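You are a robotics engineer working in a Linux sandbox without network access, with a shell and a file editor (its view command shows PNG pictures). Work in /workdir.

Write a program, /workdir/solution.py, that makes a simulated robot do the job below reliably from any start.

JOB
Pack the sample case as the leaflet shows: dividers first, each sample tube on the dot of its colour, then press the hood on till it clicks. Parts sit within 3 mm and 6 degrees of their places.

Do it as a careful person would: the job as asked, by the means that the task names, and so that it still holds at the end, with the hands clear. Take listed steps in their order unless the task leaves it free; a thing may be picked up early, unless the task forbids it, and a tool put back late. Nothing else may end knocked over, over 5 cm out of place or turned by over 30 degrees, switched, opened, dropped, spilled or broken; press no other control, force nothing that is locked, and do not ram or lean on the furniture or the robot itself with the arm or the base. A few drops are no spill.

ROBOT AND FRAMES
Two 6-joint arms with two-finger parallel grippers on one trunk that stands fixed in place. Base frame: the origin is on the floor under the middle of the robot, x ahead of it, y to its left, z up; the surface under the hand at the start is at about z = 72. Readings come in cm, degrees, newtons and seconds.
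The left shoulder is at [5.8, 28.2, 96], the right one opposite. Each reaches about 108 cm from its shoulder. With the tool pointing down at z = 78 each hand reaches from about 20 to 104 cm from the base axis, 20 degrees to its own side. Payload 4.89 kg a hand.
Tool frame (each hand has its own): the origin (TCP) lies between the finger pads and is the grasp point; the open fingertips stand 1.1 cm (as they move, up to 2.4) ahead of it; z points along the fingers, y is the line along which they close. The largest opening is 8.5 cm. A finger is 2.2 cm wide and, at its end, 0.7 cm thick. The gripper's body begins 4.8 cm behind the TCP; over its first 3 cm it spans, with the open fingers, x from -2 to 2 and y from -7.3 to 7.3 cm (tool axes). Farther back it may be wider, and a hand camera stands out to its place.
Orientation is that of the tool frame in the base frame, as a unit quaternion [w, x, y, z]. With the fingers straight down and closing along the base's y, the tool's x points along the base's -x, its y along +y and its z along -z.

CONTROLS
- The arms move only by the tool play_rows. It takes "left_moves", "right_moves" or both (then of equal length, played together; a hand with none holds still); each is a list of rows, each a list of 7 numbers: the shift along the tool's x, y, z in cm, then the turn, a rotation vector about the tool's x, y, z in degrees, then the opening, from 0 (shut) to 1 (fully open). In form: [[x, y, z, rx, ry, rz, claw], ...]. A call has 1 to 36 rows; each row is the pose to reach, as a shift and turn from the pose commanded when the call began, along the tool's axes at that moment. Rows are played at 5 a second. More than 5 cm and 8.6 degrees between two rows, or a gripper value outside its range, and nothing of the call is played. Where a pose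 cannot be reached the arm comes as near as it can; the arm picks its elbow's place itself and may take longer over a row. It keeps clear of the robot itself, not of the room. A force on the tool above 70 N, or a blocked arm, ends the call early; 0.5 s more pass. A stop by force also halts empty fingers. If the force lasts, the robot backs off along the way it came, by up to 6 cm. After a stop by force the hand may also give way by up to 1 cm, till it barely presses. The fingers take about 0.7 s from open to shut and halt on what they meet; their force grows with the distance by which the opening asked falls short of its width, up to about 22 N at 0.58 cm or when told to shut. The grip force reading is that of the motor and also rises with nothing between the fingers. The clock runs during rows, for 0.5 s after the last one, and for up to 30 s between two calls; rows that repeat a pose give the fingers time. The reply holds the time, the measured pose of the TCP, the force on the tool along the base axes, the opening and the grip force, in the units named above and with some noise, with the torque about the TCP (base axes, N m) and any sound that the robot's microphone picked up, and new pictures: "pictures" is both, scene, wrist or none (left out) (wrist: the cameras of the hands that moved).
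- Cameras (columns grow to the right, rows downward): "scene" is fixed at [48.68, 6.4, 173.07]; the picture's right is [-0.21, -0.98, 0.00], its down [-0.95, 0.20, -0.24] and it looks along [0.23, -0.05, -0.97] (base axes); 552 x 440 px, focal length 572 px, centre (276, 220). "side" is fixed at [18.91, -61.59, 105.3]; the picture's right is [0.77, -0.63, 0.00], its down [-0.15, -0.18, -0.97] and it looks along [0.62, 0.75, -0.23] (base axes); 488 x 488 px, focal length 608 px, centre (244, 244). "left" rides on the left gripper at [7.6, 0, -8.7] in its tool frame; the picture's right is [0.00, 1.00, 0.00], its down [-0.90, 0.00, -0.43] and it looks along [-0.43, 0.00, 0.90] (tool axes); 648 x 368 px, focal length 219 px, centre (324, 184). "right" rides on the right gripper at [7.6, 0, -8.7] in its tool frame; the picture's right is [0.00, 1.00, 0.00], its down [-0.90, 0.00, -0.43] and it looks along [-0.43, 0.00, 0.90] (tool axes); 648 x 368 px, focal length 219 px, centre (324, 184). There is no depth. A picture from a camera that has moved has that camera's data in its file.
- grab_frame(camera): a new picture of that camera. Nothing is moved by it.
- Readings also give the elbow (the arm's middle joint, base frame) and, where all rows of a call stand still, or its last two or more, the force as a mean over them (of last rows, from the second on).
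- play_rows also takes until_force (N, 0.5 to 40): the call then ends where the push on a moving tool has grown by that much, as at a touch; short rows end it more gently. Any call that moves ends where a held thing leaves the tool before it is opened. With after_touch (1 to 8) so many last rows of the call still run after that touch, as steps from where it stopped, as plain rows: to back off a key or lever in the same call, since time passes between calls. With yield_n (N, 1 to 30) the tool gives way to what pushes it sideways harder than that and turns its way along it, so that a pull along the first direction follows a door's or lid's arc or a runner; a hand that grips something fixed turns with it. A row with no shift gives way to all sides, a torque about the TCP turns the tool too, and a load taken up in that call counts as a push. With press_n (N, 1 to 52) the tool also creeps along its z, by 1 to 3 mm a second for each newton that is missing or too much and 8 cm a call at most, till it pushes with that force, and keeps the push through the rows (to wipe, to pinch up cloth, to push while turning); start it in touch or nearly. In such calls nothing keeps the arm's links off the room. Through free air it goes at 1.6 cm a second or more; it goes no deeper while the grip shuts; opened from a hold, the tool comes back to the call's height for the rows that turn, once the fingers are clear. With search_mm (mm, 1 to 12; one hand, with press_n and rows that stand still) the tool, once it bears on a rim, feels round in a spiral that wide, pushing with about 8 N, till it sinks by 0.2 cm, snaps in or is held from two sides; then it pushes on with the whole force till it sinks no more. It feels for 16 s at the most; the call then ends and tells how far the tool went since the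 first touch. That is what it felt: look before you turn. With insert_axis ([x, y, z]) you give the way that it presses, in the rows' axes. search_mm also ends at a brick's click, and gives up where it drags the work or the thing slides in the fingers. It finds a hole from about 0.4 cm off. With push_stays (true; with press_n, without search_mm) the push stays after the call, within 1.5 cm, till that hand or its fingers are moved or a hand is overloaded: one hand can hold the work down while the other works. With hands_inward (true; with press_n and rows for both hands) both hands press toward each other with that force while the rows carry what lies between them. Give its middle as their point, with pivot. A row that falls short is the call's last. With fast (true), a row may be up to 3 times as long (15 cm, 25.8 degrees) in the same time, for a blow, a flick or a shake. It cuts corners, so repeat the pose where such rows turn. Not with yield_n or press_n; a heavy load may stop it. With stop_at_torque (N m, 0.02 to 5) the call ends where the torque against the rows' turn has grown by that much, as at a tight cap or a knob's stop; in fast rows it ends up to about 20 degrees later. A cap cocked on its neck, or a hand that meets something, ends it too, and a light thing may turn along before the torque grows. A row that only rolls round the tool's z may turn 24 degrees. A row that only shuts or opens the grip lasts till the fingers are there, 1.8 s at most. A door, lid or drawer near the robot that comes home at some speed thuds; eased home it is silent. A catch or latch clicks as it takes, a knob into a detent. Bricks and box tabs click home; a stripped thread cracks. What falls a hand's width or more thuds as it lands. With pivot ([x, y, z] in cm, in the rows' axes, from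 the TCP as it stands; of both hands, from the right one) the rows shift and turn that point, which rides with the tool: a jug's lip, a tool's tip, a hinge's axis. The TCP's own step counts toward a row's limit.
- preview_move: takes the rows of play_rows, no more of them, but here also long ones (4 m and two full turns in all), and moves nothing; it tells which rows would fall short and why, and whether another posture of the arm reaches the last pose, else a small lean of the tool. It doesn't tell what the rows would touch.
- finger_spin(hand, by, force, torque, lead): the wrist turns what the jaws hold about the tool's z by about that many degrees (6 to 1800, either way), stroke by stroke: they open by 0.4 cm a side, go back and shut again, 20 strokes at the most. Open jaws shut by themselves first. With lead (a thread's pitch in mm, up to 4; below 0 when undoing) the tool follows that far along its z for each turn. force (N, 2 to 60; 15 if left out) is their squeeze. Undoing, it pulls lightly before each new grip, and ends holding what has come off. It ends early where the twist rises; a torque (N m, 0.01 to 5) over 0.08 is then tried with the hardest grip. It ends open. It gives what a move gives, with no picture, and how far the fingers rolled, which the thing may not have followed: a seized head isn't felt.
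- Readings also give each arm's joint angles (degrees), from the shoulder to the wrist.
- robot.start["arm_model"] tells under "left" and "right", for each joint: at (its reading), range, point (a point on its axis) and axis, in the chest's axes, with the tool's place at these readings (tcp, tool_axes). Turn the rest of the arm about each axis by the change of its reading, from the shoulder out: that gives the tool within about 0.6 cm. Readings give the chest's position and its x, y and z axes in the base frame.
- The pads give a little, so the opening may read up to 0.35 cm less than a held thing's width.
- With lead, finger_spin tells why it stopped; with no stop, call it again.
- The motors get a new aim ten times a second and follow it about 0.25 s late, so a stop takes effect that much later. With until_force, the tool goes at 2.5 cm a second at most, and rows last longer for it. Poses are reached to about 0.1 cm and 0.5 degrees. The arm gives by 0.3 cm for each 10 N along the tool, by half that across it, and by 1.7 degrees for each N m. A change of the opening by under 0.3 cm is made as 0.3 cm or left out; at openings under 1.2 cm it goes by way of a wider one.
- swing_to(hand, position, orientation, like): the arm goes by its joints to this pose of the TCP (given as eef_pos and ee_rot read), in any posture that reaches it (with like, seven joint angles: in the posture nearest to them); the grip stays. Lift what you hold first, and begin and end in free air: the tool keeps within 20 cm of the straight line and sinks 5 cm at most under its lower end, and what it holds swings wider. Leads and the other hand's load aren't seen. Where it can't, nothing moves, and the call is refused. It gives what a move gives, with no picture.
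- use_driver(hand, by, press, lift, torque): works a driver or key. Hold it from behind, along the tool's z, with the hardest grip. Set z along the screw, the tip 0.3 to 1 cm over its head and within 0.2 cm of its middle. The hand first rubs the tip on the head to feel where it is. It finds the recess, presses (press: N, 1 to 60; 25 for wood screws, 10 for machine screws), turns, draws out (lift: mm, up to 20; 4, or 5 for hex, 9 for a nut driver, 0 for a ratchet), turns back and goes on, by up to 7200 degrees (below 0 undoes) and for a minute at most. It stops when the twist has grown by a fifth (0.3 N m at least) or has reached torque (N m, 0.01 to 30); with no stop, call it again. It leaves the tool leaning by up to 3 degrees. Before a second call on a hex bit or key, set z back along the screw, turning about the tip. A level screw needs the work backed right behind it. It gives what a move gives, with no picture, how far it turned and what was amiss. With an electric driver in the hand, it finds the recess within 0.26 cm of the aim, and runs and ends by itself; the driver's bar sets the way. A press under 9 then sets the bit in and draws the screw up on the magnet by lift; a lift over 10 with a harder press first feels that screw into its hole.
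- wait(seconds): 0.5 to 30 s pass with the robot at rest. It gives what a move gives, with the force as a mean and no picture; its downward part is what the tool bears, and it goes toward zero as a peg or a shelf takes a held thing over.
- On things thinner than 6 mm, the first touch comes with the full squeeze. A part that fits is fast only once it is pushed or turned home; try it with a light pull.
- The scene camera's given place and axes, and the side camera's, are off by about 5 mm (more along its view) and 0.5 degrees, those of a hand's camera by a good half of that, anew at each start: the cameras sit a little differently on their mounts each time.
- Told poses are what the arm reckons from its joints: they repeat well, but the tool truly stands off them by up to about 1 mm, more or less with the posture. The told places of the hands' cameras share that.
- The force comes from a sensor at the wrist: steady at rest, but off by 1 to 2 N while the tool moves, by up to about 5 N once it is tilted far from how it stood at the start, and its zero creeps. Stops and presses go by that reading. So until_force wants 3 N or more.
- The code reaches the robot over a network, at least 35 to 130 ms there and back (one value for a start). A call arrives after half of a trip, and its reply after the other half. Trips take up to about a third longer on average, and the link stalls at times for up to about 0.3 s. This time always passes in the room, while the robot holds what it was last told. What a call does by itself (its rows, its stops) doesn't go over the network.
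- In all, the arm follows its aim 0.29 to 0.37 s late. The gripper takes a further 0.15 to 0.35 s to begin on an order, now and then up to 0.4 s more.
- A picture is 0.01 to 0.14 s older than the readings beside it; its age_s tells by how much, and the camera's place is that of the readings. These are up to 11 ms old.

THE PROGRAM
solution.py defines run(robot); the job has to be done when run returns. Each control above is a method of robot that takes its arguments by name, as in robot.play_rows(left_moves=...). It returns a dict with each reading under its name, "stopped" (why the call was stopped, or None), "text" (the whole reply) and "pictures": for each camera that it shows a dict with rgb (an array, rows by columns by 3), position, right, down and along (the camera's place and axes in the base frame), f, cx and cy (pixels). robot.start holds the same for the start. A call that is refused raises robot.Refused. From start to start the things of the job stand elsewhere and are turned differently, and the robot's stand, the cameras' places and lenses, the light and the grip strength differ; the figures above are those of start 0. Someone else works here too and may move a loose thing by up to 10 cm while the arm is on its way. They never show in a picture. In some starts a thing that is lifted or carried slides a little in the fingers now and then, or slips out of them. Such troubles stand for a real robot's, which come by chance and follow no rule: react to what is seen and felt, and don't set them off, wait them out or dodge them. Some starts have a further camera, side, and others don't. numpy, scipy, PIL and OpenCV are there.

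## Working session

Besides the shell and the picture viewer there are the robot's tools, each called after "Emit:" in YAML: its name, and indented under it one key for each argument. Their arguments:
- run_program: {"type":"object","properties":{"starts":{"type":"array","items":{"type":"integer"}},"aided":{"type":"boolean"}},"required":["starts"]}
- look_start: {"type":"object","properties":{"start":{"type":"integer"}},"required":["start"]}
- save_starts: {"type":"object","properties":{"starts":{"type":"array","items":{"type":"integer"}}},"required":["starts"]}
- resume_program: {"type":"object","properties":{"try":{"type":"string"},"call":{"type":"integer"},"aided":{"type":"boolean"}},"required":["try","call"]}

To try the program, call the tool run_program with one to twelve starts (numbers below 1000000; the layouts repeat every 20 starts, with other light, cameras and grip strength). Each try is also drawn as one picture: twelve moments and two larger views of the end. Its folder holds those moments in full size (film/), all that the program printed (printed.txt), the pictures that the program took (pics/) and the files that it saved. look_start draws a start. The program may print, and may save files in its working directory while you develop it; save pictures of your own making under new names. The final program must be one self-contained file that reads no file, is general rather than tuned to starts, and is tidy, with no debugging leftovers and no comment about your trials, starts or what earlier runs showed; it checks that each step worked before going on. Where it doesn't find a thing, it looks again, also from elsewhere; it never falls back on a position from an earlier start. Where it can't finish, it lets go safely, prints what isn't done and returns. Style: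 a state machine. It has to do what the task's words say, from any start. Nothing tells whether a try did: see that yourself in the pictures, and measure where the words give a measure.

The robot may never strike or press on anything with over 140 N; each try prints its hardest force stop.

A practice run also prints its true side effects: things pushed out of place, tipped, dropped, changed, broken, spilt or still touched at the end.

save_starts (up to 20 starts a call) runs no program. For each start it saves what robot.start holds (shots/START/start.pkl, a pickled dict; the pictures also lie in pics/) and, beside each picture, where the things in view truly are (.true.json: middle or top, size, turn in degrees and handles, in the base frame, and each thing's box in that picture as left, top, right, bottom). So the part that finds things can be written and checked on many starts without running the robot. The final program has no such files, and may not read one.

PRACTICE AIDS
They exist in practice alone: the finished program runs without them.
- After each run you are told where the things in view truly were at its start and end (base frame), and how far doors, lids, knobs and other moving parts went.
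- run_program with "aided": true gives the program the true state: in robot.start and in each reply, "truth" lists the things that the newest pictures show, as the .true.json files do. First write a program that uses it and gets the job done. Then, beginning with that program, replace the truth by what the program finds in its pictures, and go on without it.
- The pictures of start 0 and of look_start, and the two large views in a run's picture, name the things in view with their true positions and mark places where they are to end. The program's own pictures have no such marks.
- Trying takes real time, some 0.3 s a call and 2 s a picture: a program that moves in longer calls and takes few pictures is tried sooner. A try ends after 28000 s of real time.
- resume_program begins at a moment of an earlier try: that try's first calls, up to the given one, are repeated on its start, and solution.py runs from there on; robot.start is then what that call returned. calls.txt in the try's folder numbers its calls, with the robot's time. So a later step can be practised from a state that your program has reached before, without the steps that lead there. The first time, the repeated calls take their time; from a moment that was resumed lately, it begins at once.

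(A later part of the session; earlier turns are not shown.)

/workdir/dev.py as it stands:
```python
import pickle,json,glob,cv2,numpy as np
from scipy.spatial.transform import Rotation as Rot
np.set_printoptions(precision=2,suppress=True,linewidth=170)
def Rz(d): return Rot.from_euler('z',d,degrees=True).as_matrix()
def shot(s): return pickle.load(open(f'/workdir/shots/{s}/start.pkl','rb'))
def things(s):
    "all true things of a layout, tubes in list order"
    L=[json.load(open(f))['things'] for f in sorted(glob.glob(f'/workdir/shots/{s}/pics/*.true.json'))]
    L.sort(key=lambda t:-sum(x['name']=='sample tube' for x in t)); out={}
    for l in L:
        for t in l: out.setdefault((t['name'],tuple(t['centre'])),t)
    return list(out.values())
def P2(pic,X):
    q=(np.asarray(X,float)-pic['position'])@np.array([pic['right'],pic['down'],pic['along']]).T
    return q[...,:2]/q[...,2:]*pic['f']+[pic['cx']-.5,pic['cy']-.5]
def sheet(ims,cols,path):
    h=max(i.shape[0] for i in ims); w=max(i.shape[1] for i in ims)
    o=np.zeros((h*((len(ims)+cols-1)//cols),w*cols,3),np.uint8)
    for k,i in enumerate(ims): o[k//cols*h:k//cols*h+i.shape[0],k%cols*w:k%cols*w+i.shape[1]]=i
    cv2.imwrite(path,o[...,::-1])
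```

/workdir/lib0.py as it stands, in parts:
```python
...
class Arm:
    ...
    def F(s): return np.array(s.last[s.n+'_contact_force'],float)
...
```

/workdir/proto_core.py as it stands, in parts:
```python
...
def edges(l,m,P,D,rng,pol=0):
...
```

View /workdir/tmp/a.png

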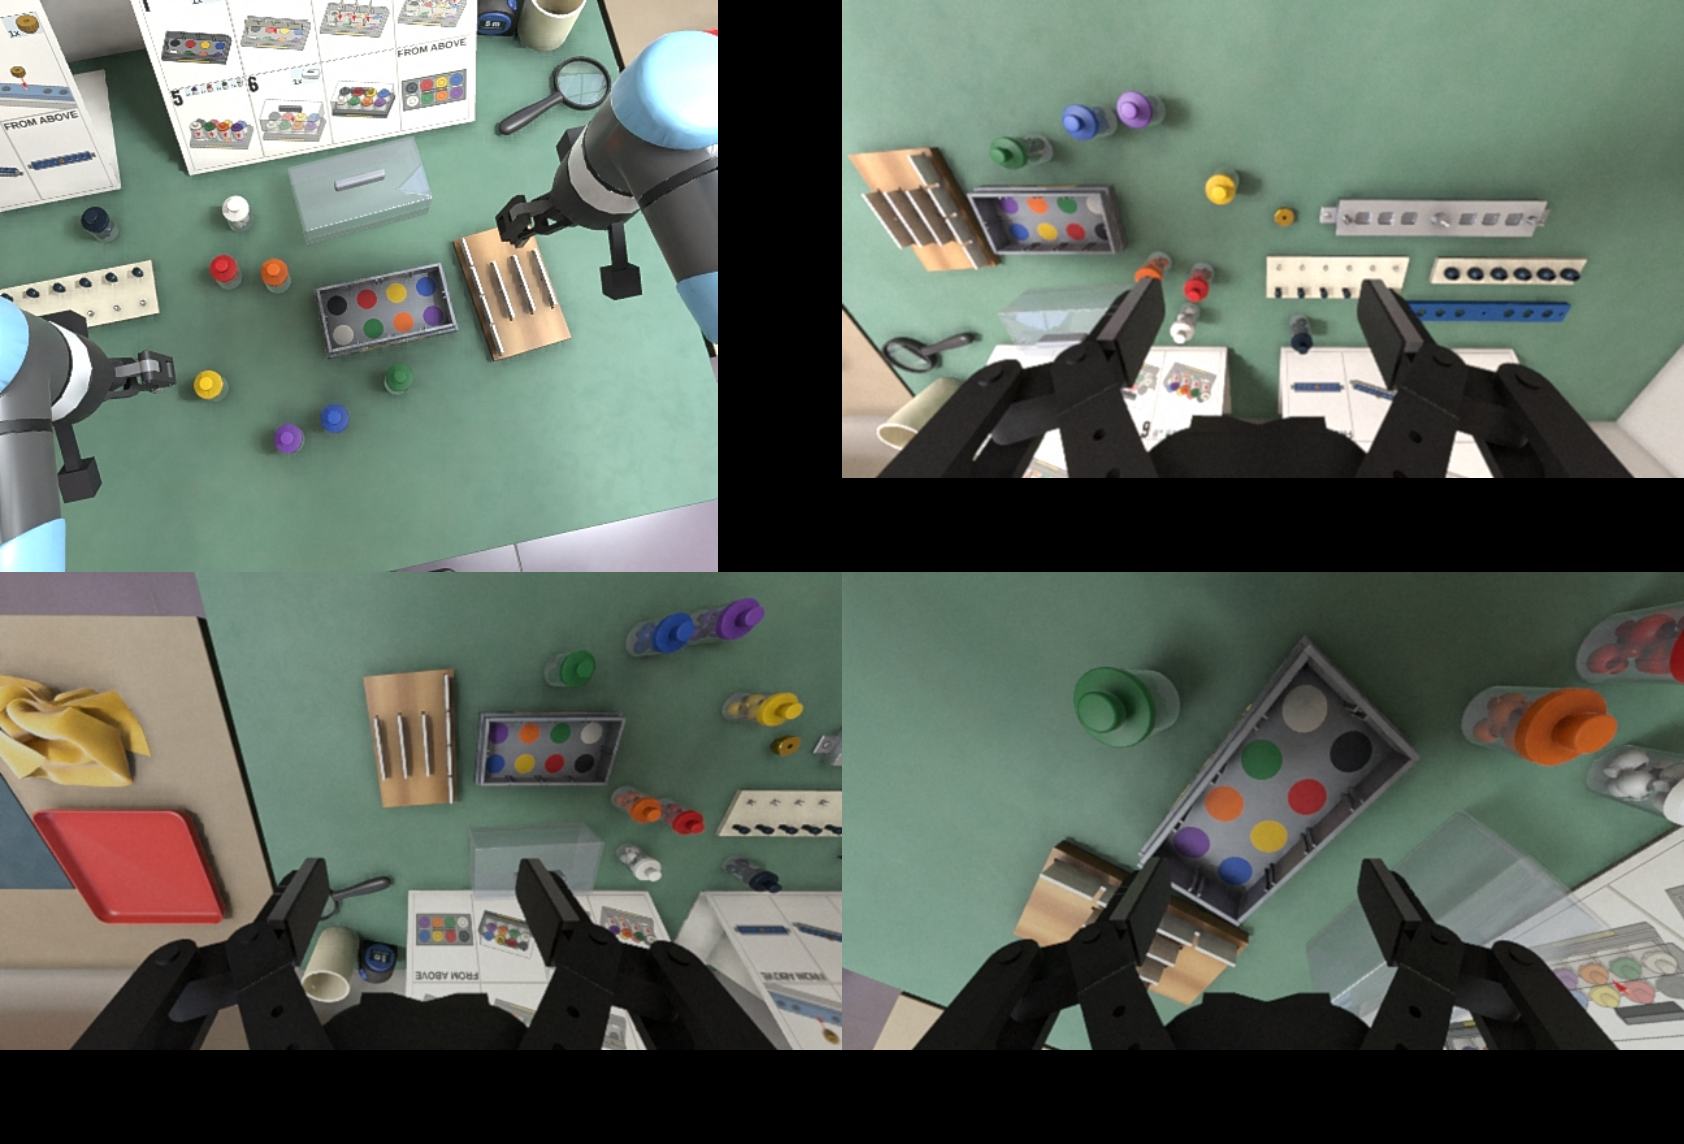

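```bash
cd /workdir && python -c "
from dev import *
L=pickle.load(open('runs/003_start0/log.pkl','rb'))
ims=[cv2.resize(L[i]['pic']['rgb'][:,124:524],None,fx=1.5,fy=1.5,interpolation=cv2.INTER_CUBIC) for i in [5,8,15,37,44,80]]
sheet(ims,3,'tmp/a.png')
"; grep -h -A1 LOST runs/00[56]_start*/printed.txt | cut -c1-170
```

```text
LOST 7 sample tube lift dt 1.8 hand [0.03 0.01 6.27] stopped in row 7 (left hand): the held thing left 
   now [77.3, 19.8, 75.3] 0 [72.0, 78.6] from [84.4 20.7 -1. ]
--
LOST 12 sample tube lift dt 2.3 hand [-0.06  0.04  8.23] stopped in row 9 (left hand): the held thing left 
   now [62.7, 25.5, 75.3] 0 [72.0, 78.6] from [69.8 28.6  1. ]
--
LOST 3 short divider carry dt 5.0 hand [-4.908 21.194  9.   ] stopped in row 9 (right hand): the held thing left
   now [56.2, -2.2, 72.6] 90 [72.5, 72.8] from [ 62.7 -22.4  32. ]
--
LOST 10 sample tube lift dt 1.6 hand [ 0.01 -0.01  5.21] stopped in row 6 (left hand): the held thing left 
   now [48.9, 30.6, 73.8] 90 [71.3, 76.4] from [ 49.8  24.8 -46. ]
LOST 11 sample tube lift dt 1.8 hand [-0.03 -0.02  6.23] stopped in row 7 (left hand): the held thing left 
   now [63.8, 34.7, 75.3] 0 [72.0, 78.6] from [ 65.5  33.9 155. ]
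LOST 12 sample tube carry dt 4.8 hand [ 11.6  -11.36   9.04] stopped in row 7 (left hand): the held thing left 
   now [67.2, 17.1, 74.3] 90 [71.8, 76.8] from [57.3 24.2 50. ]
```

View /workdir/tmp/a.png

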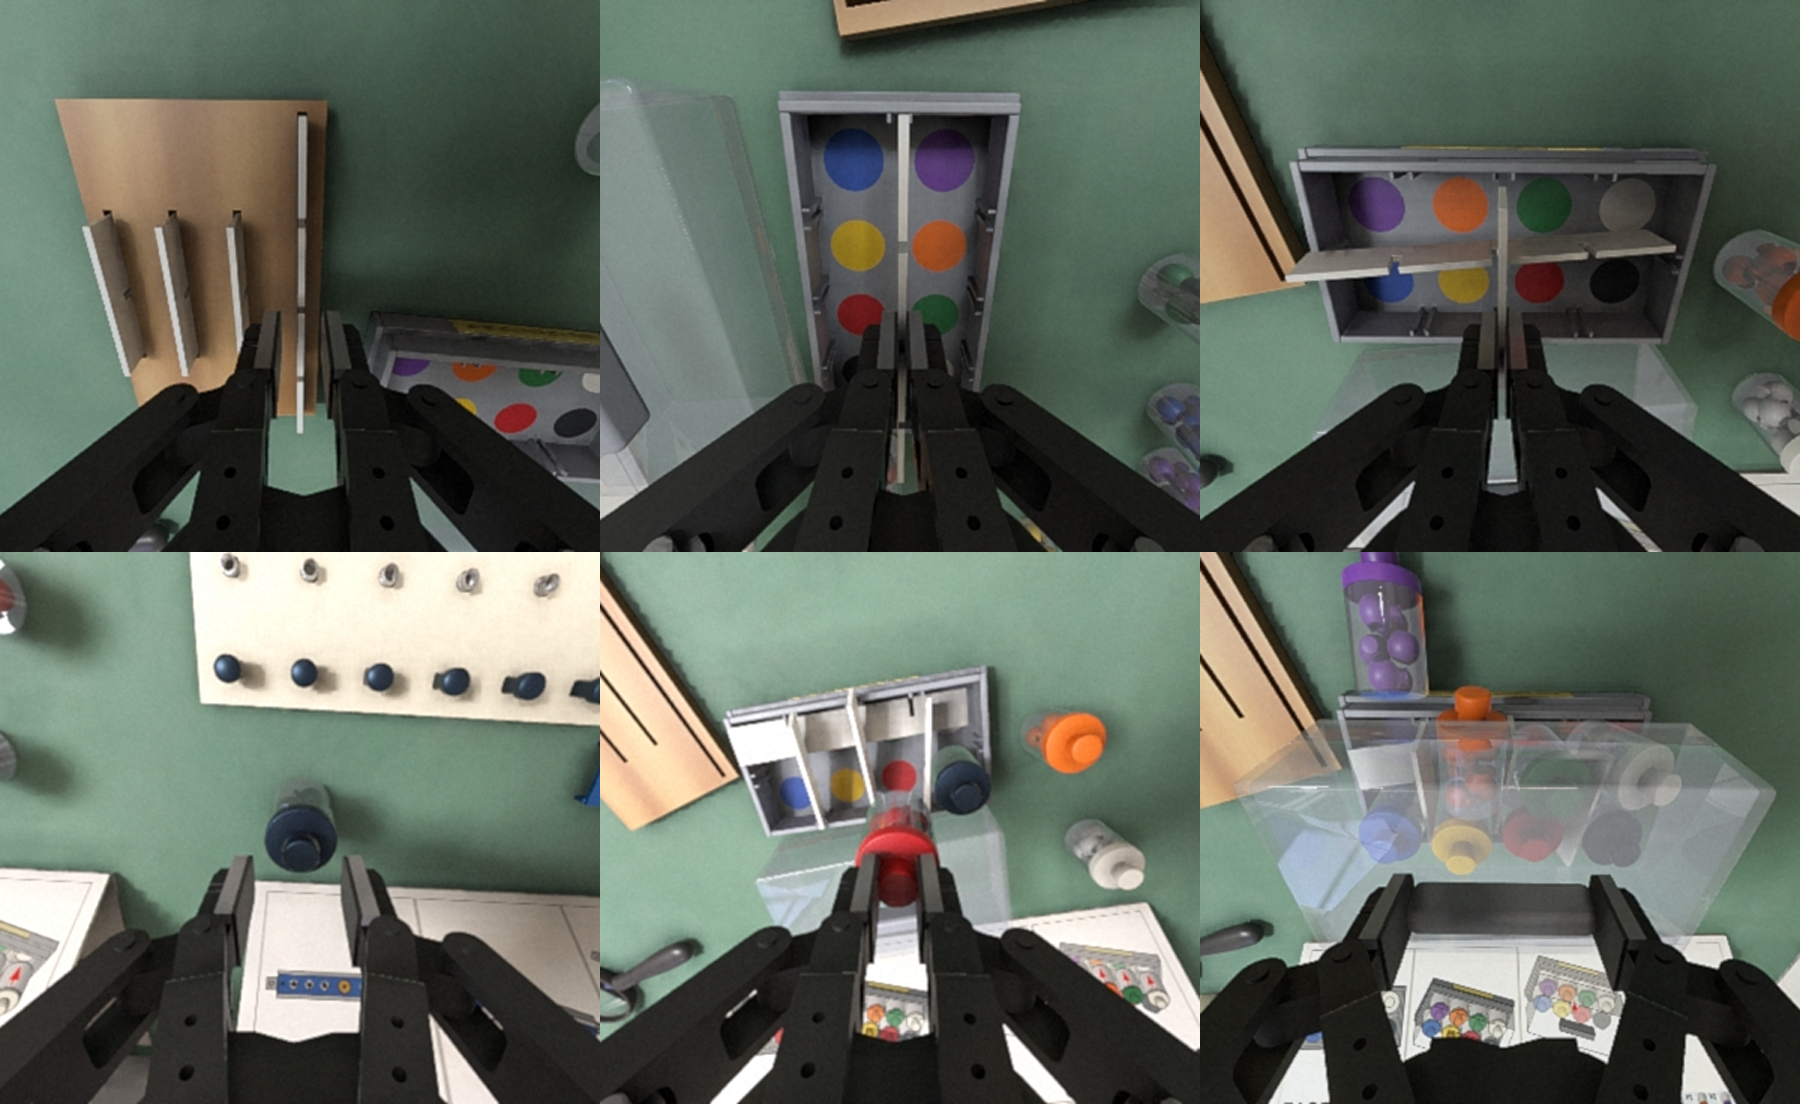

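```bash
mkdir -p /workdir/src && cd /workdir/src && cat > p0_head.py <<'EOF'
"""Pack the sample case: dividers, each tube on the dot of its colour, then the hood.

The things are found with the two hand cameras by fitting their shapes to the pictures.
A state machine takes them in the leaflet's order and checks each one before it goes on.
Lengths are in cm, angles in degrees, forces in N; a pose is a 4 x 4 matrix.
"""
import itertools
from functools import cached_property

import cv2
import numpy as np
from numpy.linalg import inv, norm
from scipy.ndimage import gaussian_filter1d
from scipy.optimize import least_squares
from scipy.spatial.transform import Rotation

TABLE = 72.0
UP = np.array([0.0, 0.0, 1.0])


# ---------------------------------------------------------------- poses

def move(x=0.0, y=0.0, z=0.0):
    pose = np.eye(4)
    pose[:3, 3] = x, y, z
    return pose


def turn(axis, degrees):
    pose = np.eye(4)
    pose[:3, :3] = Rotation.from_euler(axis, degrees, degrees=True).as_matrix()
    return pose


def flat(x, y, yaw, z=TABLE):
    return move(x, y, z) @ turn('z', yaw)


def step(values):
    """The pose of a shift and a rotation vector (six values), or the poses of many."""
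    values = np.asarray(values, float)
    pose = np.tile(np.eye(4), values.shape[:-1] + (1, 1))
    pose[..., :3, :3] = Rotation.from_rotvec(values[..., 3:], degrees=True).as_matrix()
    pose[..., :3, 3] = values[..., :3]
    return pose


def between(first, second):
    """The shift and rotation vector that lead from one pose to another, in the first one's axes."""
    change = inv(first) @ second
    return np.r_[change[:3, 3], Rotation.from_matrix(change[:3, :3]).as_rotvec(degrees=True)]


def apply(pose, points):
    return np.asarray(points, float) @ pose[:3, :3].T + pose[:3, 3]


def place(pose):
    return pose[:3, 3]


def placed(pose, point):
    """The same orientation at another place."""
    return move(*(np.asarray(point) - place(pose))) @ pose


def bearing(vector):
    return np.degrees(np.arctan2(vector[1], vector[0]))


def tilt(pose):
    return np.degrees(np.arccos(np.clip(pose[2, 2], -1, 1)))


def wrap(angle, period=360):
    return (angle + period / 2) % period - period / 2


def unit(vectors):
    return vectors / (norm(vectors, axis=-1, keepdims=True) + 1e-12)


def grid(*axes):
    return np.array(list(itertools.product(*axes)), float)


def circle(count):
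    angles = np.arange(count) * 2 * np.pi / count
    return np.c_[np.cos(angles), np.sin(angles), np.zeros(count)]


EOF
cat > p1_shapes.py <<'EOF'
# ---------------------------------------------------------------- shapes

CORNERS = grid((-1, 1), (-1, 1), (-1, 1))


class Block:
    """A box, for what hides things and for what the hands must stay clear of."""

    def __init__(self, pose, half):
        self.pose, self.half = pose, np.asarray(half, float)

    @classmethod
    def spanning(cls, xs, ys, zs):
        ends = np.sort([xs, ys, zs], axis=1)
        return cls(move(*ends.mean(1)), np.diff(ends)[:, 0] / 2)

    def at(self, pose):
        return Block(pose @ self.pose, self.half)

    def corners(self):
        return apply(self.pose, CORNERS * self.half)

    def hides(self, points, eye):
        back = inv(self.pose)
        start = apply(back, points)
        way = unit(apply(back, eye) - start) + 1e-9
        sides = np.stack([(-self.half - start) / way, (self.half - start) / way])
        enter, leave = sides.min(0).max(1), sides.max(0).min(1)
        return leave > np.maximum(enter, 0) + 0.12

    def gap(self, other):
        """The room between two boxes along the best separating axis; below 0 they overlap."""
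        mine, theirs = self.pose[:3, :3].T, other.pose[:3, :3].T
        across = np.cross(mine[:, None], theirs[None]).reshape(9, 3)
        axes = np.vstack([mine, theirs, unit(across[norm(across, axis=1) > 0.05])])
        reach = abs(axes @ mine.T) @ self.half + abs(axes @ theirs.T) @ other.half
        return (abs(axes @ (place(other.pose) - place(self.pose))) - reach).max()


class Shape:
    """A thing's edges, its painted spots and its bulk, in its own frame (origin at its foot).

    An edge point has the normals of the two faces that meet there, and a sign: 1 where the
    first face looks lighter than what lies beyond the edge, 0 where that isn't known.
    A spot with a negative weight lies beside the thing and should not have the paint.
    """

    def __init__(self):
        self.edges = np.zeros((0, 10))
        self.spots = []
        self.blocks = []

    def edge(self, points, face, side, sign=0):
        columns = np.broadcast_arrays(np.atleast_2d(points), face, side)
        self.edges = np.vstack([self.edges, np.c_[(*columns, np.full(len(columns[0]), sign))]])

    def line(self, first, last, face, side, sign=0, spacing=0.4):
        count = max(3, int(norm(np.subtract(last, first)) / spacing))
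        self.edge(np.linspace(first, last, count), face, side, sign)

    def frame(self, x, y, z, face=1, side=1, sign=0, trim=0.3):
        """A level rectangle; face -1 is an underside, side -1 an opening."""
        for s in (-1, 1):
            self.line((trim - x, s * y, z), (x - trim, s * y, z), face * UP, (0, s * side, 0), sign)
            self.line((s * x, trim - y, z), (s * x, y - trim, z), face * UP, (s * side, 0, 0), sign)

    def ring(self, centre, radius, count, face=1):
        self.edge(circle(count) * radius + centre, face * UP, circle(count))

    def paint(self, name, points, weight):
        self.spots.append((name, np.atleast_2d(points).astype(float), weight))

    def box(self, xs, ys, zs):
        self.blocks.append(Block.spanning(xs, ys, zs))

    def barrel(self, radius, zs):
        for angle in range(0, 180, 45):
            piece = Block.spanning((-0.93 * radius, 0.93 * radius), (-0.38 * radius, 0.38 * radius), zs)
            self.blocks.append(piece.at(turn('z', angle)))

    def add(self, other, pose, weight=1.0):
        points, face, side, sign = np.split(other.edges, [3, 6, 9], axis=1)
        spin = pose[:3, :3].T
        self.edges = np.vstack([self.edges, np.c_[apply(pose, points), face @ spin, side @ spin, sign]])
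        self.spots += [(name, apply(pose, points), weight * w) for name, points, w in other.spots]
        self.blocks += [block.at(pose) for block in other.blocks]


PITCH = 4.2
FLOOR = 0.5
RIM = 3.1
LEDGE = 1.6
DOTS = {colour: ((i % 4 - 1.5) * PITCH, (0.5 - i // 4) * PITCH) for i, colour in enumerate(
    ('black', 'red', 'yellow', 'blue', 'white', 'green', 'orange', 'purple'))}
LONG, SHORT, THICK, HIGH = 8.2, 4.0, 0.15, 2.5
RACK_TOP = 1.2
RACK_SLOTS = (4.5, 1.5, -1.5, -4.5)
TUBE_RADIUS, CAP_FOOT, CAP_TOP, KNOB_RADIUS, KNOB_TOP = 1.8, 4.45, 5.17, 0.8, 6.55
HOOD_HALF, HOOD_TOP, HANDLE_HALF, HANDLE_TOP = (9.0, 4.8), 6.4, (3.5, 0.6), 8.2


def case_shape(covered=()):
    """The empty case, without the dots of the colours that are covered."""
    shape = Shape()
    shape.frame(8.64, 4.44, RIM, sign=1)
    shape.frame(8.26, 4.06, RIM, side=-1, sign=1)
    for s in (-1, 1):
        shape.box((-8.64, 8.64), (s * 4.06, s * 4.44), (0, RIM))
        shape.box((s * 8.26, s * 8.64), (-4.44, 4.44), (0, RIM))
    shape.box((-9.05, 9.05), (-4.85, 4.85), (0, FLOOR))
    for colour, (x, y) in DOTS.items():
        if colour not in covered:
            shape.ring((x, y, FLOOR + 0.03), 1.385, 24)
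            shape.paint('soot' if colour == 'black' else colour, circle(4) * 0.75 + (x, y, FLOOR), 1)
    shape.paint('mat', np.vstack([grid((-7, -2.5, 2.5, 7), (-4.1, 0, 4.1), [2.5])]), -2)
    shape.paint('mat', np.vstack([grid((-7, 0, 7), (-5.8, 5.8), [1.5]), grid((-10, 10), (-3, 3), [1.5])]), 1)
    return shape


def divider_shape(half):
    shape = Shape()
    if half == LONG:
        ends = [-half, -PITCH - 0.2, -PITCH + 0.2, -0.2, 0.2, PITCH - 0.2, PITCH + 0.2, half]
    else:
        ends = [-half, half]
    for first, last in zip(ends[::2], ends[1::2]):
        for s in (-1, 1):
            shape.line((first + 0.2, s * THICK, HIGH), (last - 0.2, s * THICK, HIGH), UP, (0, s, 0), 1, 0.3)
        for x, s in ((first, -1), (last, 1)):
            shape.edge(grid([x], np.linspace(-0.05, 0.05, 4), [HIGH]), UP, (s, 0, 0), 1)
    shape.box((-half, half), (-THICK, THICK), (0, HIGH))
    shape.paint('white', grid(np.linspace(0.5 - half, half - 0.5, 8), [0], [HIGH - 0.1]), 1)
    return shape


def plate_shape(half):
    """A divider that is free all round, so that the outline of its faces shows."""
    shape = Shape()
    for s in (-1, 1):
        face, y = (0, s, 0), s * THICK
        for z, side in ((0, -UP), (HIGH, UP)):
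            shape.line((0.2 - half, y, z), (half - 0.2, y, z), face, side, 0, 0.3)
        for end in (-1, 1):
            shape.line((end * half, y, 0.2), (end * half, y, HIGH - 0.2), face, (end, 0, 0), 0, 0.15)
    shape.box((-half, half), (-THICK, THICK), (0, HIGH))
    along = np.linspace(0.4 - half, half - 0.4, 6)
    shape.paint('white', grid(along, [0], (0.4, HIGH / 2, HIGH - 0.4)), 2)
    shape.paint('white', np.vstack([grid(along, [0], (-0.6, HIGH + 0.6)),
                                    grid((-half - 0.6, half + 0.6), [0], (0.5, 1.0, 1.5, 2.0))]), -1)
    return shape


def rack_shape():
    shape = Shape()
    shape.frame(8.8, 5.5, RACK_TOP)
    shape.box((-8.8, 8.8), (-5.5, 5.5), (0, RACK_TOP))
    shape.paint('wood', grid((-8.2, -6, 6, 8.2), (-4.9, -3, 0, 3), [RACK_TOP]), 3)
    shape.paint('wood', np.vstack([grid((-7, 0, 7), (-6.3, 6.3), [RACK_TOP]),
                                   grid((-9.6, 9.6), (-4, 0, 4), [RACK_TOP])]), -2)
    return shape


def tube_shape(colour):
    shape = Shape()
    shape.ring(CAP_TOP * UP, TUBE_RADIUS, 36)
    shape.ring(CAP_FOOT * UP, TUBE_RADIUS, 36, face=-1)
    shape.ring(KNOB_TOP * UP, KNOB_RADIUS, 20)
    shape.barrel(TUBE_RADIUS, (0, CAP_TOP))
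    shape.barrel(KNOB_RADIUS, (CAP_TOP, KNOB_TOP))
    shape.paint(colour, np.vstack([circle(10) * 1.45 + (0, 0, 4.85), circle(4) * 0.45 + (0, 0, 6.1)]), 1)
    shape.paint(colour, circle(12) * 2.4 + (0, 0, 5.0), -0.7)
    return shape


def hood_shape():
    shape = Shape()
    shape.frame(*HOOD_HALF, HOOD_TOP, trim=0.6)
    shape.frame(*HANDLE_HALF, HANDLE_TOP, trim=0.25)
    (x, y), (u, v) = HOOD_HALF, HANDLE_HALF
    shape.box((-x, x), (-y, y), (0, HOOD_TOP))
    shape.box((-u, u), (-v, v), (HOOD_TOP, HANDLE_TOP))
    shape.paint('haze', grid((-8.3, -6, -2, 2, 6, 8.3), (-4.1, 4.1), [HOOD_TOP]), 1)
    shape.paint('haze', grid((-8.3, -6, 6, 8.3), (-1.5, 1.5), [HOOD_TOP]), 1)
    shape.paint('grey', grid(np.linspace(-3, 3, 7), [0], [HANDLE_TOP - 0.6]), 1)
    shape.paint('grey', grid((-6, 6), (-2, 0, 2), [HOOD_TOP]), -0.5)
    shape.paint('haze', np.vstack([grid((-7, 0, 7), (-5.8, 5.8), [3]), grid((-10, 10), (-3, 0, 3), [3])]), -0.7)
    return shape


def fingertip(gap):
    """How far the fingertips stand ahead of the TCP: the fingers swing on links."""
    return np.sqrt(5.715 ** 2 - (gap / 2 - 0.48) ** 2) - 3.29


def finger_blocks(gap):
    """The fingers with their links, and the palm, in the tool frame."""
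    tip, y = fingertip(gap), gap / 2
    blocks = [Block.spanning((-2, 2), (-4.3, 4.3), (-8, -4.8))]
    for s in (-1, 1):
        blocks += [Block.spanning((-1.1, 1.1), (s * y, s * (y + 0.75)), (tip - 3.8, tip)),
                   Block.spanning((-1.1, 1.1), (s * y, s * (y + 1.5)), (tip - 3.8, tip - 2.0)),
                   Block.spanning((-1.8, 1.8), (s * y, s * (y + 3.0)), (tip - 5.6, tip - 3.6)),
                   Block.spanning((-2, 2), (s * 0.6, s * max(y + 3.1, 5.5)), (-8, tip - 5.2))]
    return blocks


EOF
cat > p2_vision.py <<'EOF'
# ---------------------------------------------------------------- pictures

# Hue, range of saturation, tolerance and range of lightness, all against the green mat.
PAINTS = {
    'red': (-24, 0.6, 1.8, 0.05, -3, 3),
    'orange': (-57, 0.62, 1.8, 0.04, -3, 3),
    'yellow': (-81, 0.62, 1.8, 0.04, -3, 3),
    'green': (-172, 0.43, 1.0, 0.04, -3, 3),
    'blue': (117, 0.58, 1.4, 0.03, -3, 3),
    'purple': (51, 0.36, 0.9, 0.04, -3, 3),
    'black': (124, 0.2, 0.42, 0.03, -3, -0.05),
    'soot': (114, 0.03, 0.2, 0.06, -3, -0.3),
    'white': (-50, 0.0, 0.08, 0.06, 0.1, 3),
    'grey': (118, 0.03, 0.1, 0.045, -0.9, 0.4),
    'haze': (150, 0.06, 0.11, 0.035, 0.05, 1.0),
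    'wood': (-60, 0.27, 0.55, 0.04, -1, 3),
    'mat': (180, 0.2, 0.26, 0.025, -3, 3),
}
MAT_GREEN = 0.22
RANDOM = np.random.default_rng(0)


class View:
    """A hand camera's picture. `mount` is the camera's error of place, filled in by calibration."""

    def __init__(self, picture, mount, blocks=()):
        self.rgb = picture['rgb']
        self.told = move(*picture['position'])
        self.told[:3, :3] = np.transpose([picture['right'], picture['down'], picture['along']])
        self.focus = picture['f']
        self.centre = np.array([picture['cx'], picture['cy']]) - 0.5
        self.mount, self.blocks = mount, blocks
        self.maps = {}

    def camera(self):
        return self.told @ step(self.mount)

    def project(self, points, camera=None):
        local = apply(inv(self.camera() if camera is None else camera), points)
        return local[..., :2] / np.maximum(local[..., 2:], 0.5) * self.focus + self.centre

    def lookup(self, layer, pixels):
        u = np.clip(pixels[..., 0] + 0.5, 0, layer.shape[1] - 1).astype(np.intp)
        v = np.clip(pixels[..., 1] + 0.5, 0, layer.shape[0] - 1).astype(np.intp)
        return layer[v, u]

    @cached_property
    def clear(self):
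        """Where the picture isn't taken up by the grippers."""
        mask = np.zeros(self.rgb.shape[:2], np.uint8)
        mask[3:-3, 3:-3] = 1
        for block in self.blocks:
            corners = np.clip(self.project(block.corners()), -1e4, 1e4).round().astype(np.int32)
            cv2.fillConvexPoly(mask, cv2.convexHull(corners), 0)
        return mask > 0

    @cached_property
    def tones(self):
        """Lightness and two colour differences, balanced on the mat."""
        r, g, b = cv2.split(np.log(cv2.GaussianBlur(self.rgb.astype(np.float32), (0, 0), 0.7) + 10))
        tones = np.dstack([(r + g + b) / 3, r - g, b - (r + g) / 2])
        sample = tones[::3, ::3][self.clear[::3, ::3]]
        mat = np.array([np.median(sample[:, 0]), -0.25, -0.03])
        for radius in (0.2, 0.1, 0.07):
            near = sample[norm(sample[:, 1:] - mat[1:], axis=1) < radius]
            if len(near) > 100:
                mat = np.median(near, axis=0)
        return tones - (mat + (0, MAT_GREEN, 0)).astype(np.float32)

    def paint(self, name):
        """How well each pixel matches a paint, from 0 to 1."""
        if name not in self.maps:
            hue, weak, strong, tolerance, dark, light = PAINTS[name]
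            cos, sin = float(np.cos(np.radians(hue))), float(np.sin(np.radians(hue)))
            level, a, b = cv2.split(self.tones)
            along, across = a * cos + b * sin, b * cos - a * sin
            nearest = np.clip(along, weak, strong)
            off = ((along - nearest) ** 2 + across ** 2) / (tolerance + 0.11 * nearest) ** 2
            off += ((level - np.clip(level, dark, light)) / 0.15) ** 2
            self.maps[name] = np.where(self.clear, np.exp(-off / 2), 0)
        return self.maps[name]

    @cached_property
    def channels(self):
        """Red, green, blue and their least, which tells white and grey from colours."""
        return np.dstack([self.rgb, self.rgb.min(2)]).astype(np.float32)

    @cached_property
    def slopes(self):
        smooth = np.log(cv2.GaussianBlur(self.channels, (0, 0), 1.1) + 20)
        return np.stack(np.gradient(smooth, axis=(1, 0)), axis=-1)

    def outline(self, shape, pose, others=()):
        """The edge points in sight: the points, their pixels, their outward normals and signs."""
        points, face, side, sign = np.split(shape.edges, [3, 6, 9], axis=1)
        eye = apply(inv(pose), place(self.camera()))
        sight = unit(eye - points)
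        front, flank = (face * sight).sum(1), (side * sight).sum(1)
        pixels = self.project(apply(pose, points))
        along = self.project(apply(pose, points + 0.05 * np.cross(face, side))) - pixels
        normals = unit(along[:, ::-1] * (1, -1))
        outward = self.project(apply(pose, points + 0.05 * side)) - pixels
        normals *= np.sign((normals * outward).sum(1))[:, None]
        seen = (np.maximum(front, flank) > 0.03) & (norm(along, axis=1) > 0.06)
        for offset in (-1.5, 1.5):
            seen &= self.lookup(self.clear, pixels + offset * normals)
        for block in shape.blocks + [block.at(inv(pose)) for block in others]:
            seen[seen] = ~block.hides(points[seen], eye)
        return points[seen], pixels[seen], normals[seen], (sign[:, 0] * (front > 0.2))[seen]

    def trace(self, pixels, normals, signs, reach):
        """Look across each edge point for the step in the picture: how far off, and how strong."""
        offsets = np.arange(-reach - 2, reach + 2.01, 0.25)
        profile = 0
        for aside in (-0.8, 0, 0.8):
            start = pixels + aside * normals[:, ::-1] * (1, -1)
            at = (start[:, None] + offsets[:, None] * normals[:, None]).astype(np.float32)
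            profile = profile + cv2.remap(self.channels, at, None, cv2.INTER_CUBIC) / 3
        slope = 4 * gaussian_filter1d(profile, 2.4, axis=1, order=1)
        strength = np.where(signs[:, None] > 0, -slope[..., 3], norm(slope[..., :3], axis=2) / 1.7)
        strength /= profile[..., :3].mean((1, 2))[:, None] + 30
        before, here, after = strength[:, 7:-9], strength[:, 8:-8], strength[:, 9:-7]
        peaks = np.where((here >= before) & (here > after), here, 0)
        pick = np.arange(len(pixels)), (peaks * np.exp(-(offsets[8:-8] / reach) ** 2)).argmax(1)
        fine = 0.5 * (before - after)[pick] / np.minimum((before - 2 * here + after)[pick], -1e-9)
        return offsets[8:-8][pick[1]] + 0.25 * np.clip(fine, -1, 1), peaks[pick]


def paint_match(shape, poses, views):
    """How well the shape's spots match the pictures at each of the poses; 1 is a full match."""
    points = np.vstack([points for _, points, _ in shape.spots])
    points = np.c_[points, np.ones(len(points))].T.astype(np.float32)
    parts = np.cumsum([0] + [len(points) for _, points, _ in shape.spots])
    full = sum(max(weight, 0) for _, _, weight in shape.spots)
    scores = []
    for batch in np.array_split(poses, 1 + len(poses) // 4000):
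        score, seen = 0, 0
        for view in views:
            local = (inv(view.camera())[:3] @ batch).astype(np.float32) @ points
            pixels = local[:, :2] * (view.focus / np.maximum(local[:, 2:], 0.5))
            pixels = pixels.transpose(0, 2, 1) + view.centre.astype(np.float32)
            clear = view.lookup(view.clear, pixels)
            for (name, _, weight), first, last in zip(shape.spots, parts, parts[1:]):
                match = view.lookup(view.paint(name), pixels[:, first:last]).mean(1)
                share = clear[:, first:last].mean(1)
                score = score + weight * (match if weight > 0 else match + 0.3 * (1 - share))
                seen = seen + max(weight, 0) * share
        scores.append(score / (0.75 * np.maximum(seen, full) + 0.25 * full * len(views)))
    return np.concatenate(scores)


def edge_match(outlines, poses, views):
    score, count = 0, 20
    for view, (points, _, normals, signs) in zip(views, outlines):
        spots = points @ poses[:, :3, :3].transpose(0, 2, 1) + poses[:, None, :3, 3]
        slopes = view.lookup(view.slopes, view.project(spots))
        slope = slopes[..., 0] * normals[:, :1] + slopes[..., 1] * normals[:, 1:]
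        strength = np.where(signs > 0, -slope[..., 3], norm(slope[..., :3], axis=2) / 1.7)
        score = score + (strength / (abs(strength) + 0.05)).sum(1)
        count += len(points)
    return score / count


def climb(shape, pose, views, spread, others=(), rounds=(1, 0.7, 0.45, 0.25, 0.15)):
    """Improve a rough pose by trying many around it."""
    for shrink in rounds:
        outlines = [view.outline(shape, pose, others) for view in views]
        outlines = [[values[::2] for values in outline] for outline in outlines]
        tries = RANDOM.normal(size=(220, 6)) * spread * shrink
        tries[0] = 0
        poses = pose @ step(tries)
        scores = paint_match(shape, poses, views) + 1.5 * edge_match(outlines, poses, views)
        pose = pose @ step(tries[np.argsort(-scores)[:4]].mean(0))
    return pose


def edge_marks(shape, pose, views, reach, others=()):
    """For each view, the shape's points and where their edges lie in the picture; and the share that agree."""
    marks, agree, count = [], 0, 0
    for view in views:
        points, pixels, normals, signs = view.outline(shape, pose, others)
        if len(points):
            offset, strength = view.trace(pixels, normals, signs, reach)
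            weight = np.sqrt(np.clip((strength - 0.012) / 0.06, 0, 1))
            marks.append((view, points, pixels + offset[:, None] * normals, normals * weight[:, None]))
            agree += ((abs(offset) < 0.9) & (strength > 0.015)).sum()
            count += len(points)
    return marks, agree / max(count, 30)


def misfit(marks, pose, cameras):
    return [((view.project(apply(pose, points), camera) - pixels) * normals).sum(1)
            for (view, points, pixels, normals), camera in zip(marks, cameras)]


def fit(shape, pose, views, spread, others=(), reaches=(2.5, 1.5, 1.25)):
    """Lay the shape's edges on those in the pictures; `spread` tells how freely it may shift and turn."""
    free = np.flatnonzero(spread)
    scale = np.eye(6)[free] * spread
    values = np.zeros(len(free))
    for reach in reaches:
        marks, _ = edge_marks(shape, pose @ step(values @ scale), views, reach, others)
        cameras = [view.camera() for view, *_ in marks]
        values = least_squares(
            lambda v: np.concatenate(misfit(marks, pose @ step(v @ scale), cameras) + [0.4 * v]),
            values, loss='soft_l1' if reach > 2 else 'cauchy', f_scale=0.35, max_nfev=12).x
    pose = pose @ step(values @ scale)
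    return pose, edge_marks(shape, pose, views, 2, others)[1]


class Sighting:
    """A pose of a thing, with how well its edges and its paint agree with the pictures."""

    def __init__(self, shape, pose, views, spread, others=()):
        self.pose, self.edges = fit(shape, pose, views, spread, others)
        self.paint = paint_match(shape, self.pose[None], views)[0]
        self.score = self.edges + self.paint


def search(shape, seeds, views, spread, others=(), count=3):
    """The sightings of a shape near the best of the seed poses, the best first."""
    scores = paint_match(shape, seeds, views)
    middle = np.mean([points.mean(0) for _, points, weight in shape.spots if weight > 0], axis=0)
    places = seeds[:, :3, :3] @ middle + seeds[:, :3, 3]
    least, found = 0.55 * scores.max(), []
    while len(found) < count and scores.max() >= max(least, 0.05):
        best = scores.argmax()
        pose = climb(shape, seeds[best], views, spread, others)
        found.append(Sighting(shape, pose, views, spread, others))
        alike = (seeds[:, :3, :3] * seeds[best, :3, :3]).sum((1, 2)) > 2.6
        scores[(norm(places - places[best], axis=1) < 1.8) & alike] = -1
    return sorted(found, key=lambda sighting: -sighting.score)


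def seeds_around(centre, radius, spacing, yaws, z=TABLE):
    """Level poses on a grid around a point."""
    ticks = np.arange(-(radius // spacing), radius // spacing + 1) * spacing
    spots = np.stack(np.meshgrid(ticks, ticks), axis=-1).reshape(-1, 2)
    spots = spots[norm(spots, axis=1) <= radius] + centre[:2]
    poses = np.repeat(np.array([flat(0, 0, yaw, z) for yaw in yaws], np.float32), len(spots), axis=0)
    poses[:, :2, 3] = np.tile(spots, (len(yaws), 1))
    return poses


def calibrate(shape, pose, views):
    """Find a camera's error of place from several pictures of one thing; gives the thing's pose too."""
    mount = views[0].mount
    scale = np.array([0.5, 0.5, 0.5, 0.6, 0.6, 0.6])
    values = np.r_[mount / scale, np.zeros(4)]

    def thing(v):
        return pose @ step([v[6], v[7], 0.1 * v[8], 0, 0, 3 * v[9]])

    for reach in (8, 5, 3, 2, 1.5):
        marks, _ = edge_marks(shape, thing(values), views, reach)
        values = least_squares(
            lambda v: np.concatenate(
                misfit(marks, thing(v), [view.told @ step(v[:6] * scale) for view, *_ in marks]) + [0.5 * v]),
            values, loss='cauchy', f_scale=0.15 * reach, max_nfev=25).x
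        mount[:] = values[:6] * scale
    return thing(values), min(edge_marks(shape, thing(values), [view], 2)[1] for view in views)


EOF
cd /workdir && cat > vdev.py <<'EOF'
import pickle,json,glob,time,sys
for f in ('p0_head','p1_shapes','p2_vision'): exec(open(f'/workdir/src/{f}.py').read())
from dev import shot,things,sheet
np.set_printoptions(precision=2,suppress=True,linewidth=170)
def tool(p,R):
    T=move(*p); T[:3,:3]=R; return T
def mkview(l,mount=None):
    pic=l['pic']; v=View(pic,np.zeros(6) if mount is None else mount)
    T=l['T'] if 'T' in l else tool(l['p'],l['R'])
    v.blocks=[b.at(T) for b in finger_blocks(l['gap'])]; return v
def startviews(s):
    S=shot(s); out=[]
    for h in ('left','right'):
        q=S[h+'_ee_rot']; R=Rotation.from_quat([*q[1:],q[0]]).as_matrix()
        out.append(mkview(dict(pic=S['pictures'][h],p=S[h+'_eef_pos'],R=R,gap=S[h+'_finger_gap'])))
    return out
def draw(view,items,z=2,crop=None,others=(),mask=False):
    im=view.rgb.copy()
    if mask: im[~view.clear]=(im[~view.clear]*.6+(90,0,90)).astype(np.uint8)
    im=cv2.resize(im,None,fx=z,fy=z,interpolation=cv2.INTER_CUBIC); P=[]
    for shape,pose in items:
        pts,pix,nn,sg=view.outline(shape,pose,others); P.append(view.project(apply(pose,shape.edges[:,:3])))
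        if not len(pts): continue
        off,st=view.trace(pix,nn,sg,2)
        for p,o,s in zip(pix,off,st):
            cv2.circle(im,tuple(((p+.5)*z*16-8).astype(int).tolist()),14,(0,255,0) if abs(o)<.9 and s>.015 else (255,0,0),-1,cv2.LINE_AA,4)
    if crop:
        c=np.vstack(P).mean(0) if crop is True or len(crop)==2 else crop[2:]; w,h=(200,150) if crop is True else crop[:2]
        x0=int(np.clip(c[0]-w/2,0,648-w)*z); y0=int(np.clip(c[1]-h/2,0,368-h)*z); im=im[y0:y0+int(h*z),x0:x0+int(w*z)]
    return im
def tthings(l):
    T=l['truth']; return T['things'] if isinstance(T,dict) else T
def tpose(t): return flat(*t['centre'][:2],t['yaw'],t['foot_top_z'][0])
EOF
python - <<'EOF'
exec(open('/workdir/vdev.py').read())
L=pickle.load(open('runs/003_start0/log.pkl','rb'))
ims=[draw(mkview(L[i]),[],1,mask=True) for i in [1,5,8,37,44,80]]
sheet(ims,2,'tmp/a.png')
EOF
```

```text
(no output)
```

View /workdir/tmp/a.png

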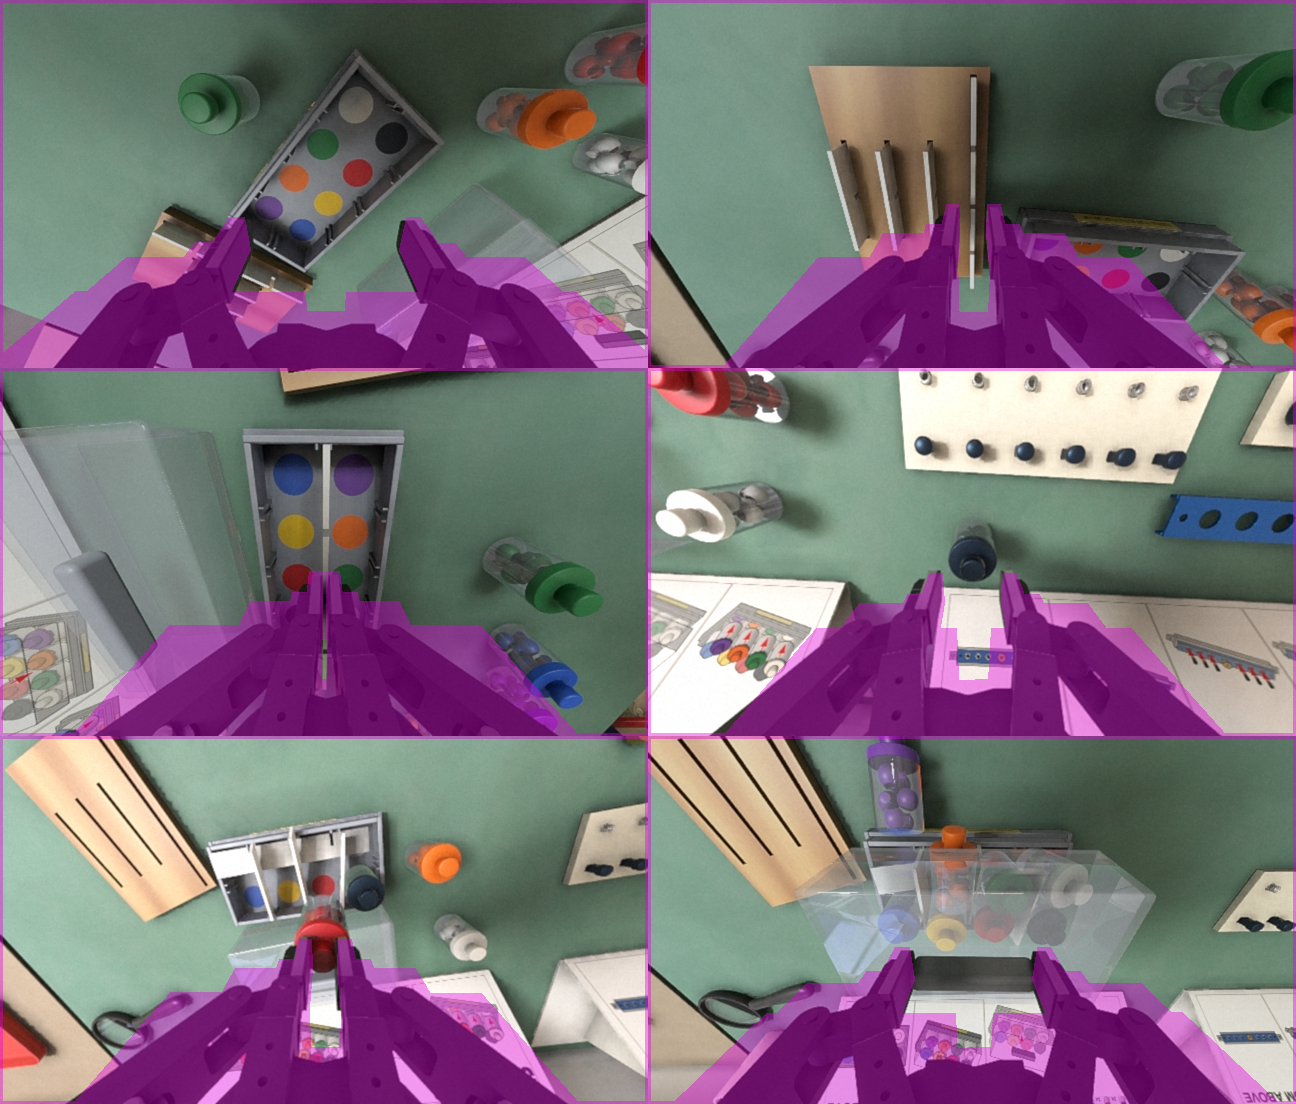

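```bash
cd /workdir && python - <<'EOF'
import re
s=open('src/p1_shapes.py').read()
a=s.index("        blocks += [Block.spanning((-1.1, 1.1), (s * y, s * (y + 0.75))"); b=s.index("    return blocks")
s=s[:a]+"""        blocks += [Block.spanning((-1.1, 1.1), (s * y, s * (y + 0.75)), (tip - 3.8, tip)),
                   Block.spanning((-0.9, 0.9), (s * y, s * (y + 1.45)), (tip - 4.0, tip - 1.2)),
                   Block.spanning((-1.5, 1.5), (s * y, s * (y + 2.3)), (tip - 5.8, tip - 4.0)),
                   Block.spanning((-1.2, 1.2), (s * y, s * (y + 3.1)), (-8, tip - 5.4))]
"""+s[b:]
s=s.replace("blocks = [Block.spanning((-2, 2), (-4.3, 4.3), (-8, -4.8))]","blocks = [Block.spanning((-2, 2), (-4.3, 4.3), (-8, -4.8))]")
open('src/p1_shapes.py','w').write(s)
EOF
cat > t_start.py <<'EOF'
exec(open('/workdir/vdev.py').read())
LEVEL=np.array([.5,.5,0,0,0,5.])
what=sys.argv[1]; ims=[]
def rack_full():
    r=rack_shape()
    for y,h in zip(RACK_SLOTS,(LONG,SHORT,SHORT,SHORT)): r.add(divider_shape(h),move(0,y,FLOOR),.3)
    return r
for s in range(int(sys.argv[2]),int(sys.argv[3])):
    V=startviews(s); T=things(s); t0=time.time()
    name,shape,per={'case':('sample case',case_shape(),360),'rack':('divider rack',rack_full(),360),'hood':('case hood',hood_shape(),180)}[what]
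    t=[t for t in T if name.split()[-1] in t['name'] and (what!='case' or t['name']==name)][0]
    seeds=seeds_around(np.array([70,0]),32,.9,range(0,per,9))
    v=V[1]; F=search(shape,seeds,[v],LEVEL)
    print(s,'%.1fs'%(time.time()-t0),' | '.join('d%.1f a%.0f e%.2f p%.2f'%(norm(place(f.pose)[:2]-t['centre'][:2]),wrap(bearing(f.pose[:,0])-t['yaw'],per),f.edges,f.paint) for f in F))
    ims.append(draw(v,[(shape,F[0].pose)],2,True) if F else v.rgb[:300,:400])
sheet(ims,5,'tmp/a.png')
EOF
python t_start.py case 0 20
```

```text
0 0.9s d0.6 a-1 e0.87 p0.95
1 0.9s d0.1 a-0 e0.99 p0.96
2 0.8s d0.4 a0 e1.00 p0.90
3 0.8s d0.2 a-0 e0.99 p0.82
4 0.9s d0.4 a0 e0.96 p0.83
5 0.9s d0.2 a0 e0.89 p0.94
6 0.9s d0.3 a-0 e0.97 p0.43 | d0.3 a-0 e0.97 p0.43
7 0.9s d0.5 a-0 e1.00 p0.88
8 0.9s d0.5 a-0 e0.96 p0.79
9 0.9s d0.2 a0 e0.98 p0.28
10 0.8s d0.1 a0 e0.89 p0.85
11 0.9s d0.6 a0 e0.73 p0.91
12 0.8s d0.5 a-0 e0.98 p0.86
13 0.8s d0.5 a1 e0.97 p0.83
14 0.8s d0.3 a0 e1.00 p0.88
15 0.9s d0.6 a0 e0.96 p0.96
16 0.9s d0.6 a-0 e0.98 p0.87
17 0.9s d0.5 a0 e0.98 p0.88
18 0.8s d0.3 a1 e0.96 p0.70
19 0.9s d0.5 a-1 e0.96 p0.64 | d0.5 a-1 e0.96 p0.64
```

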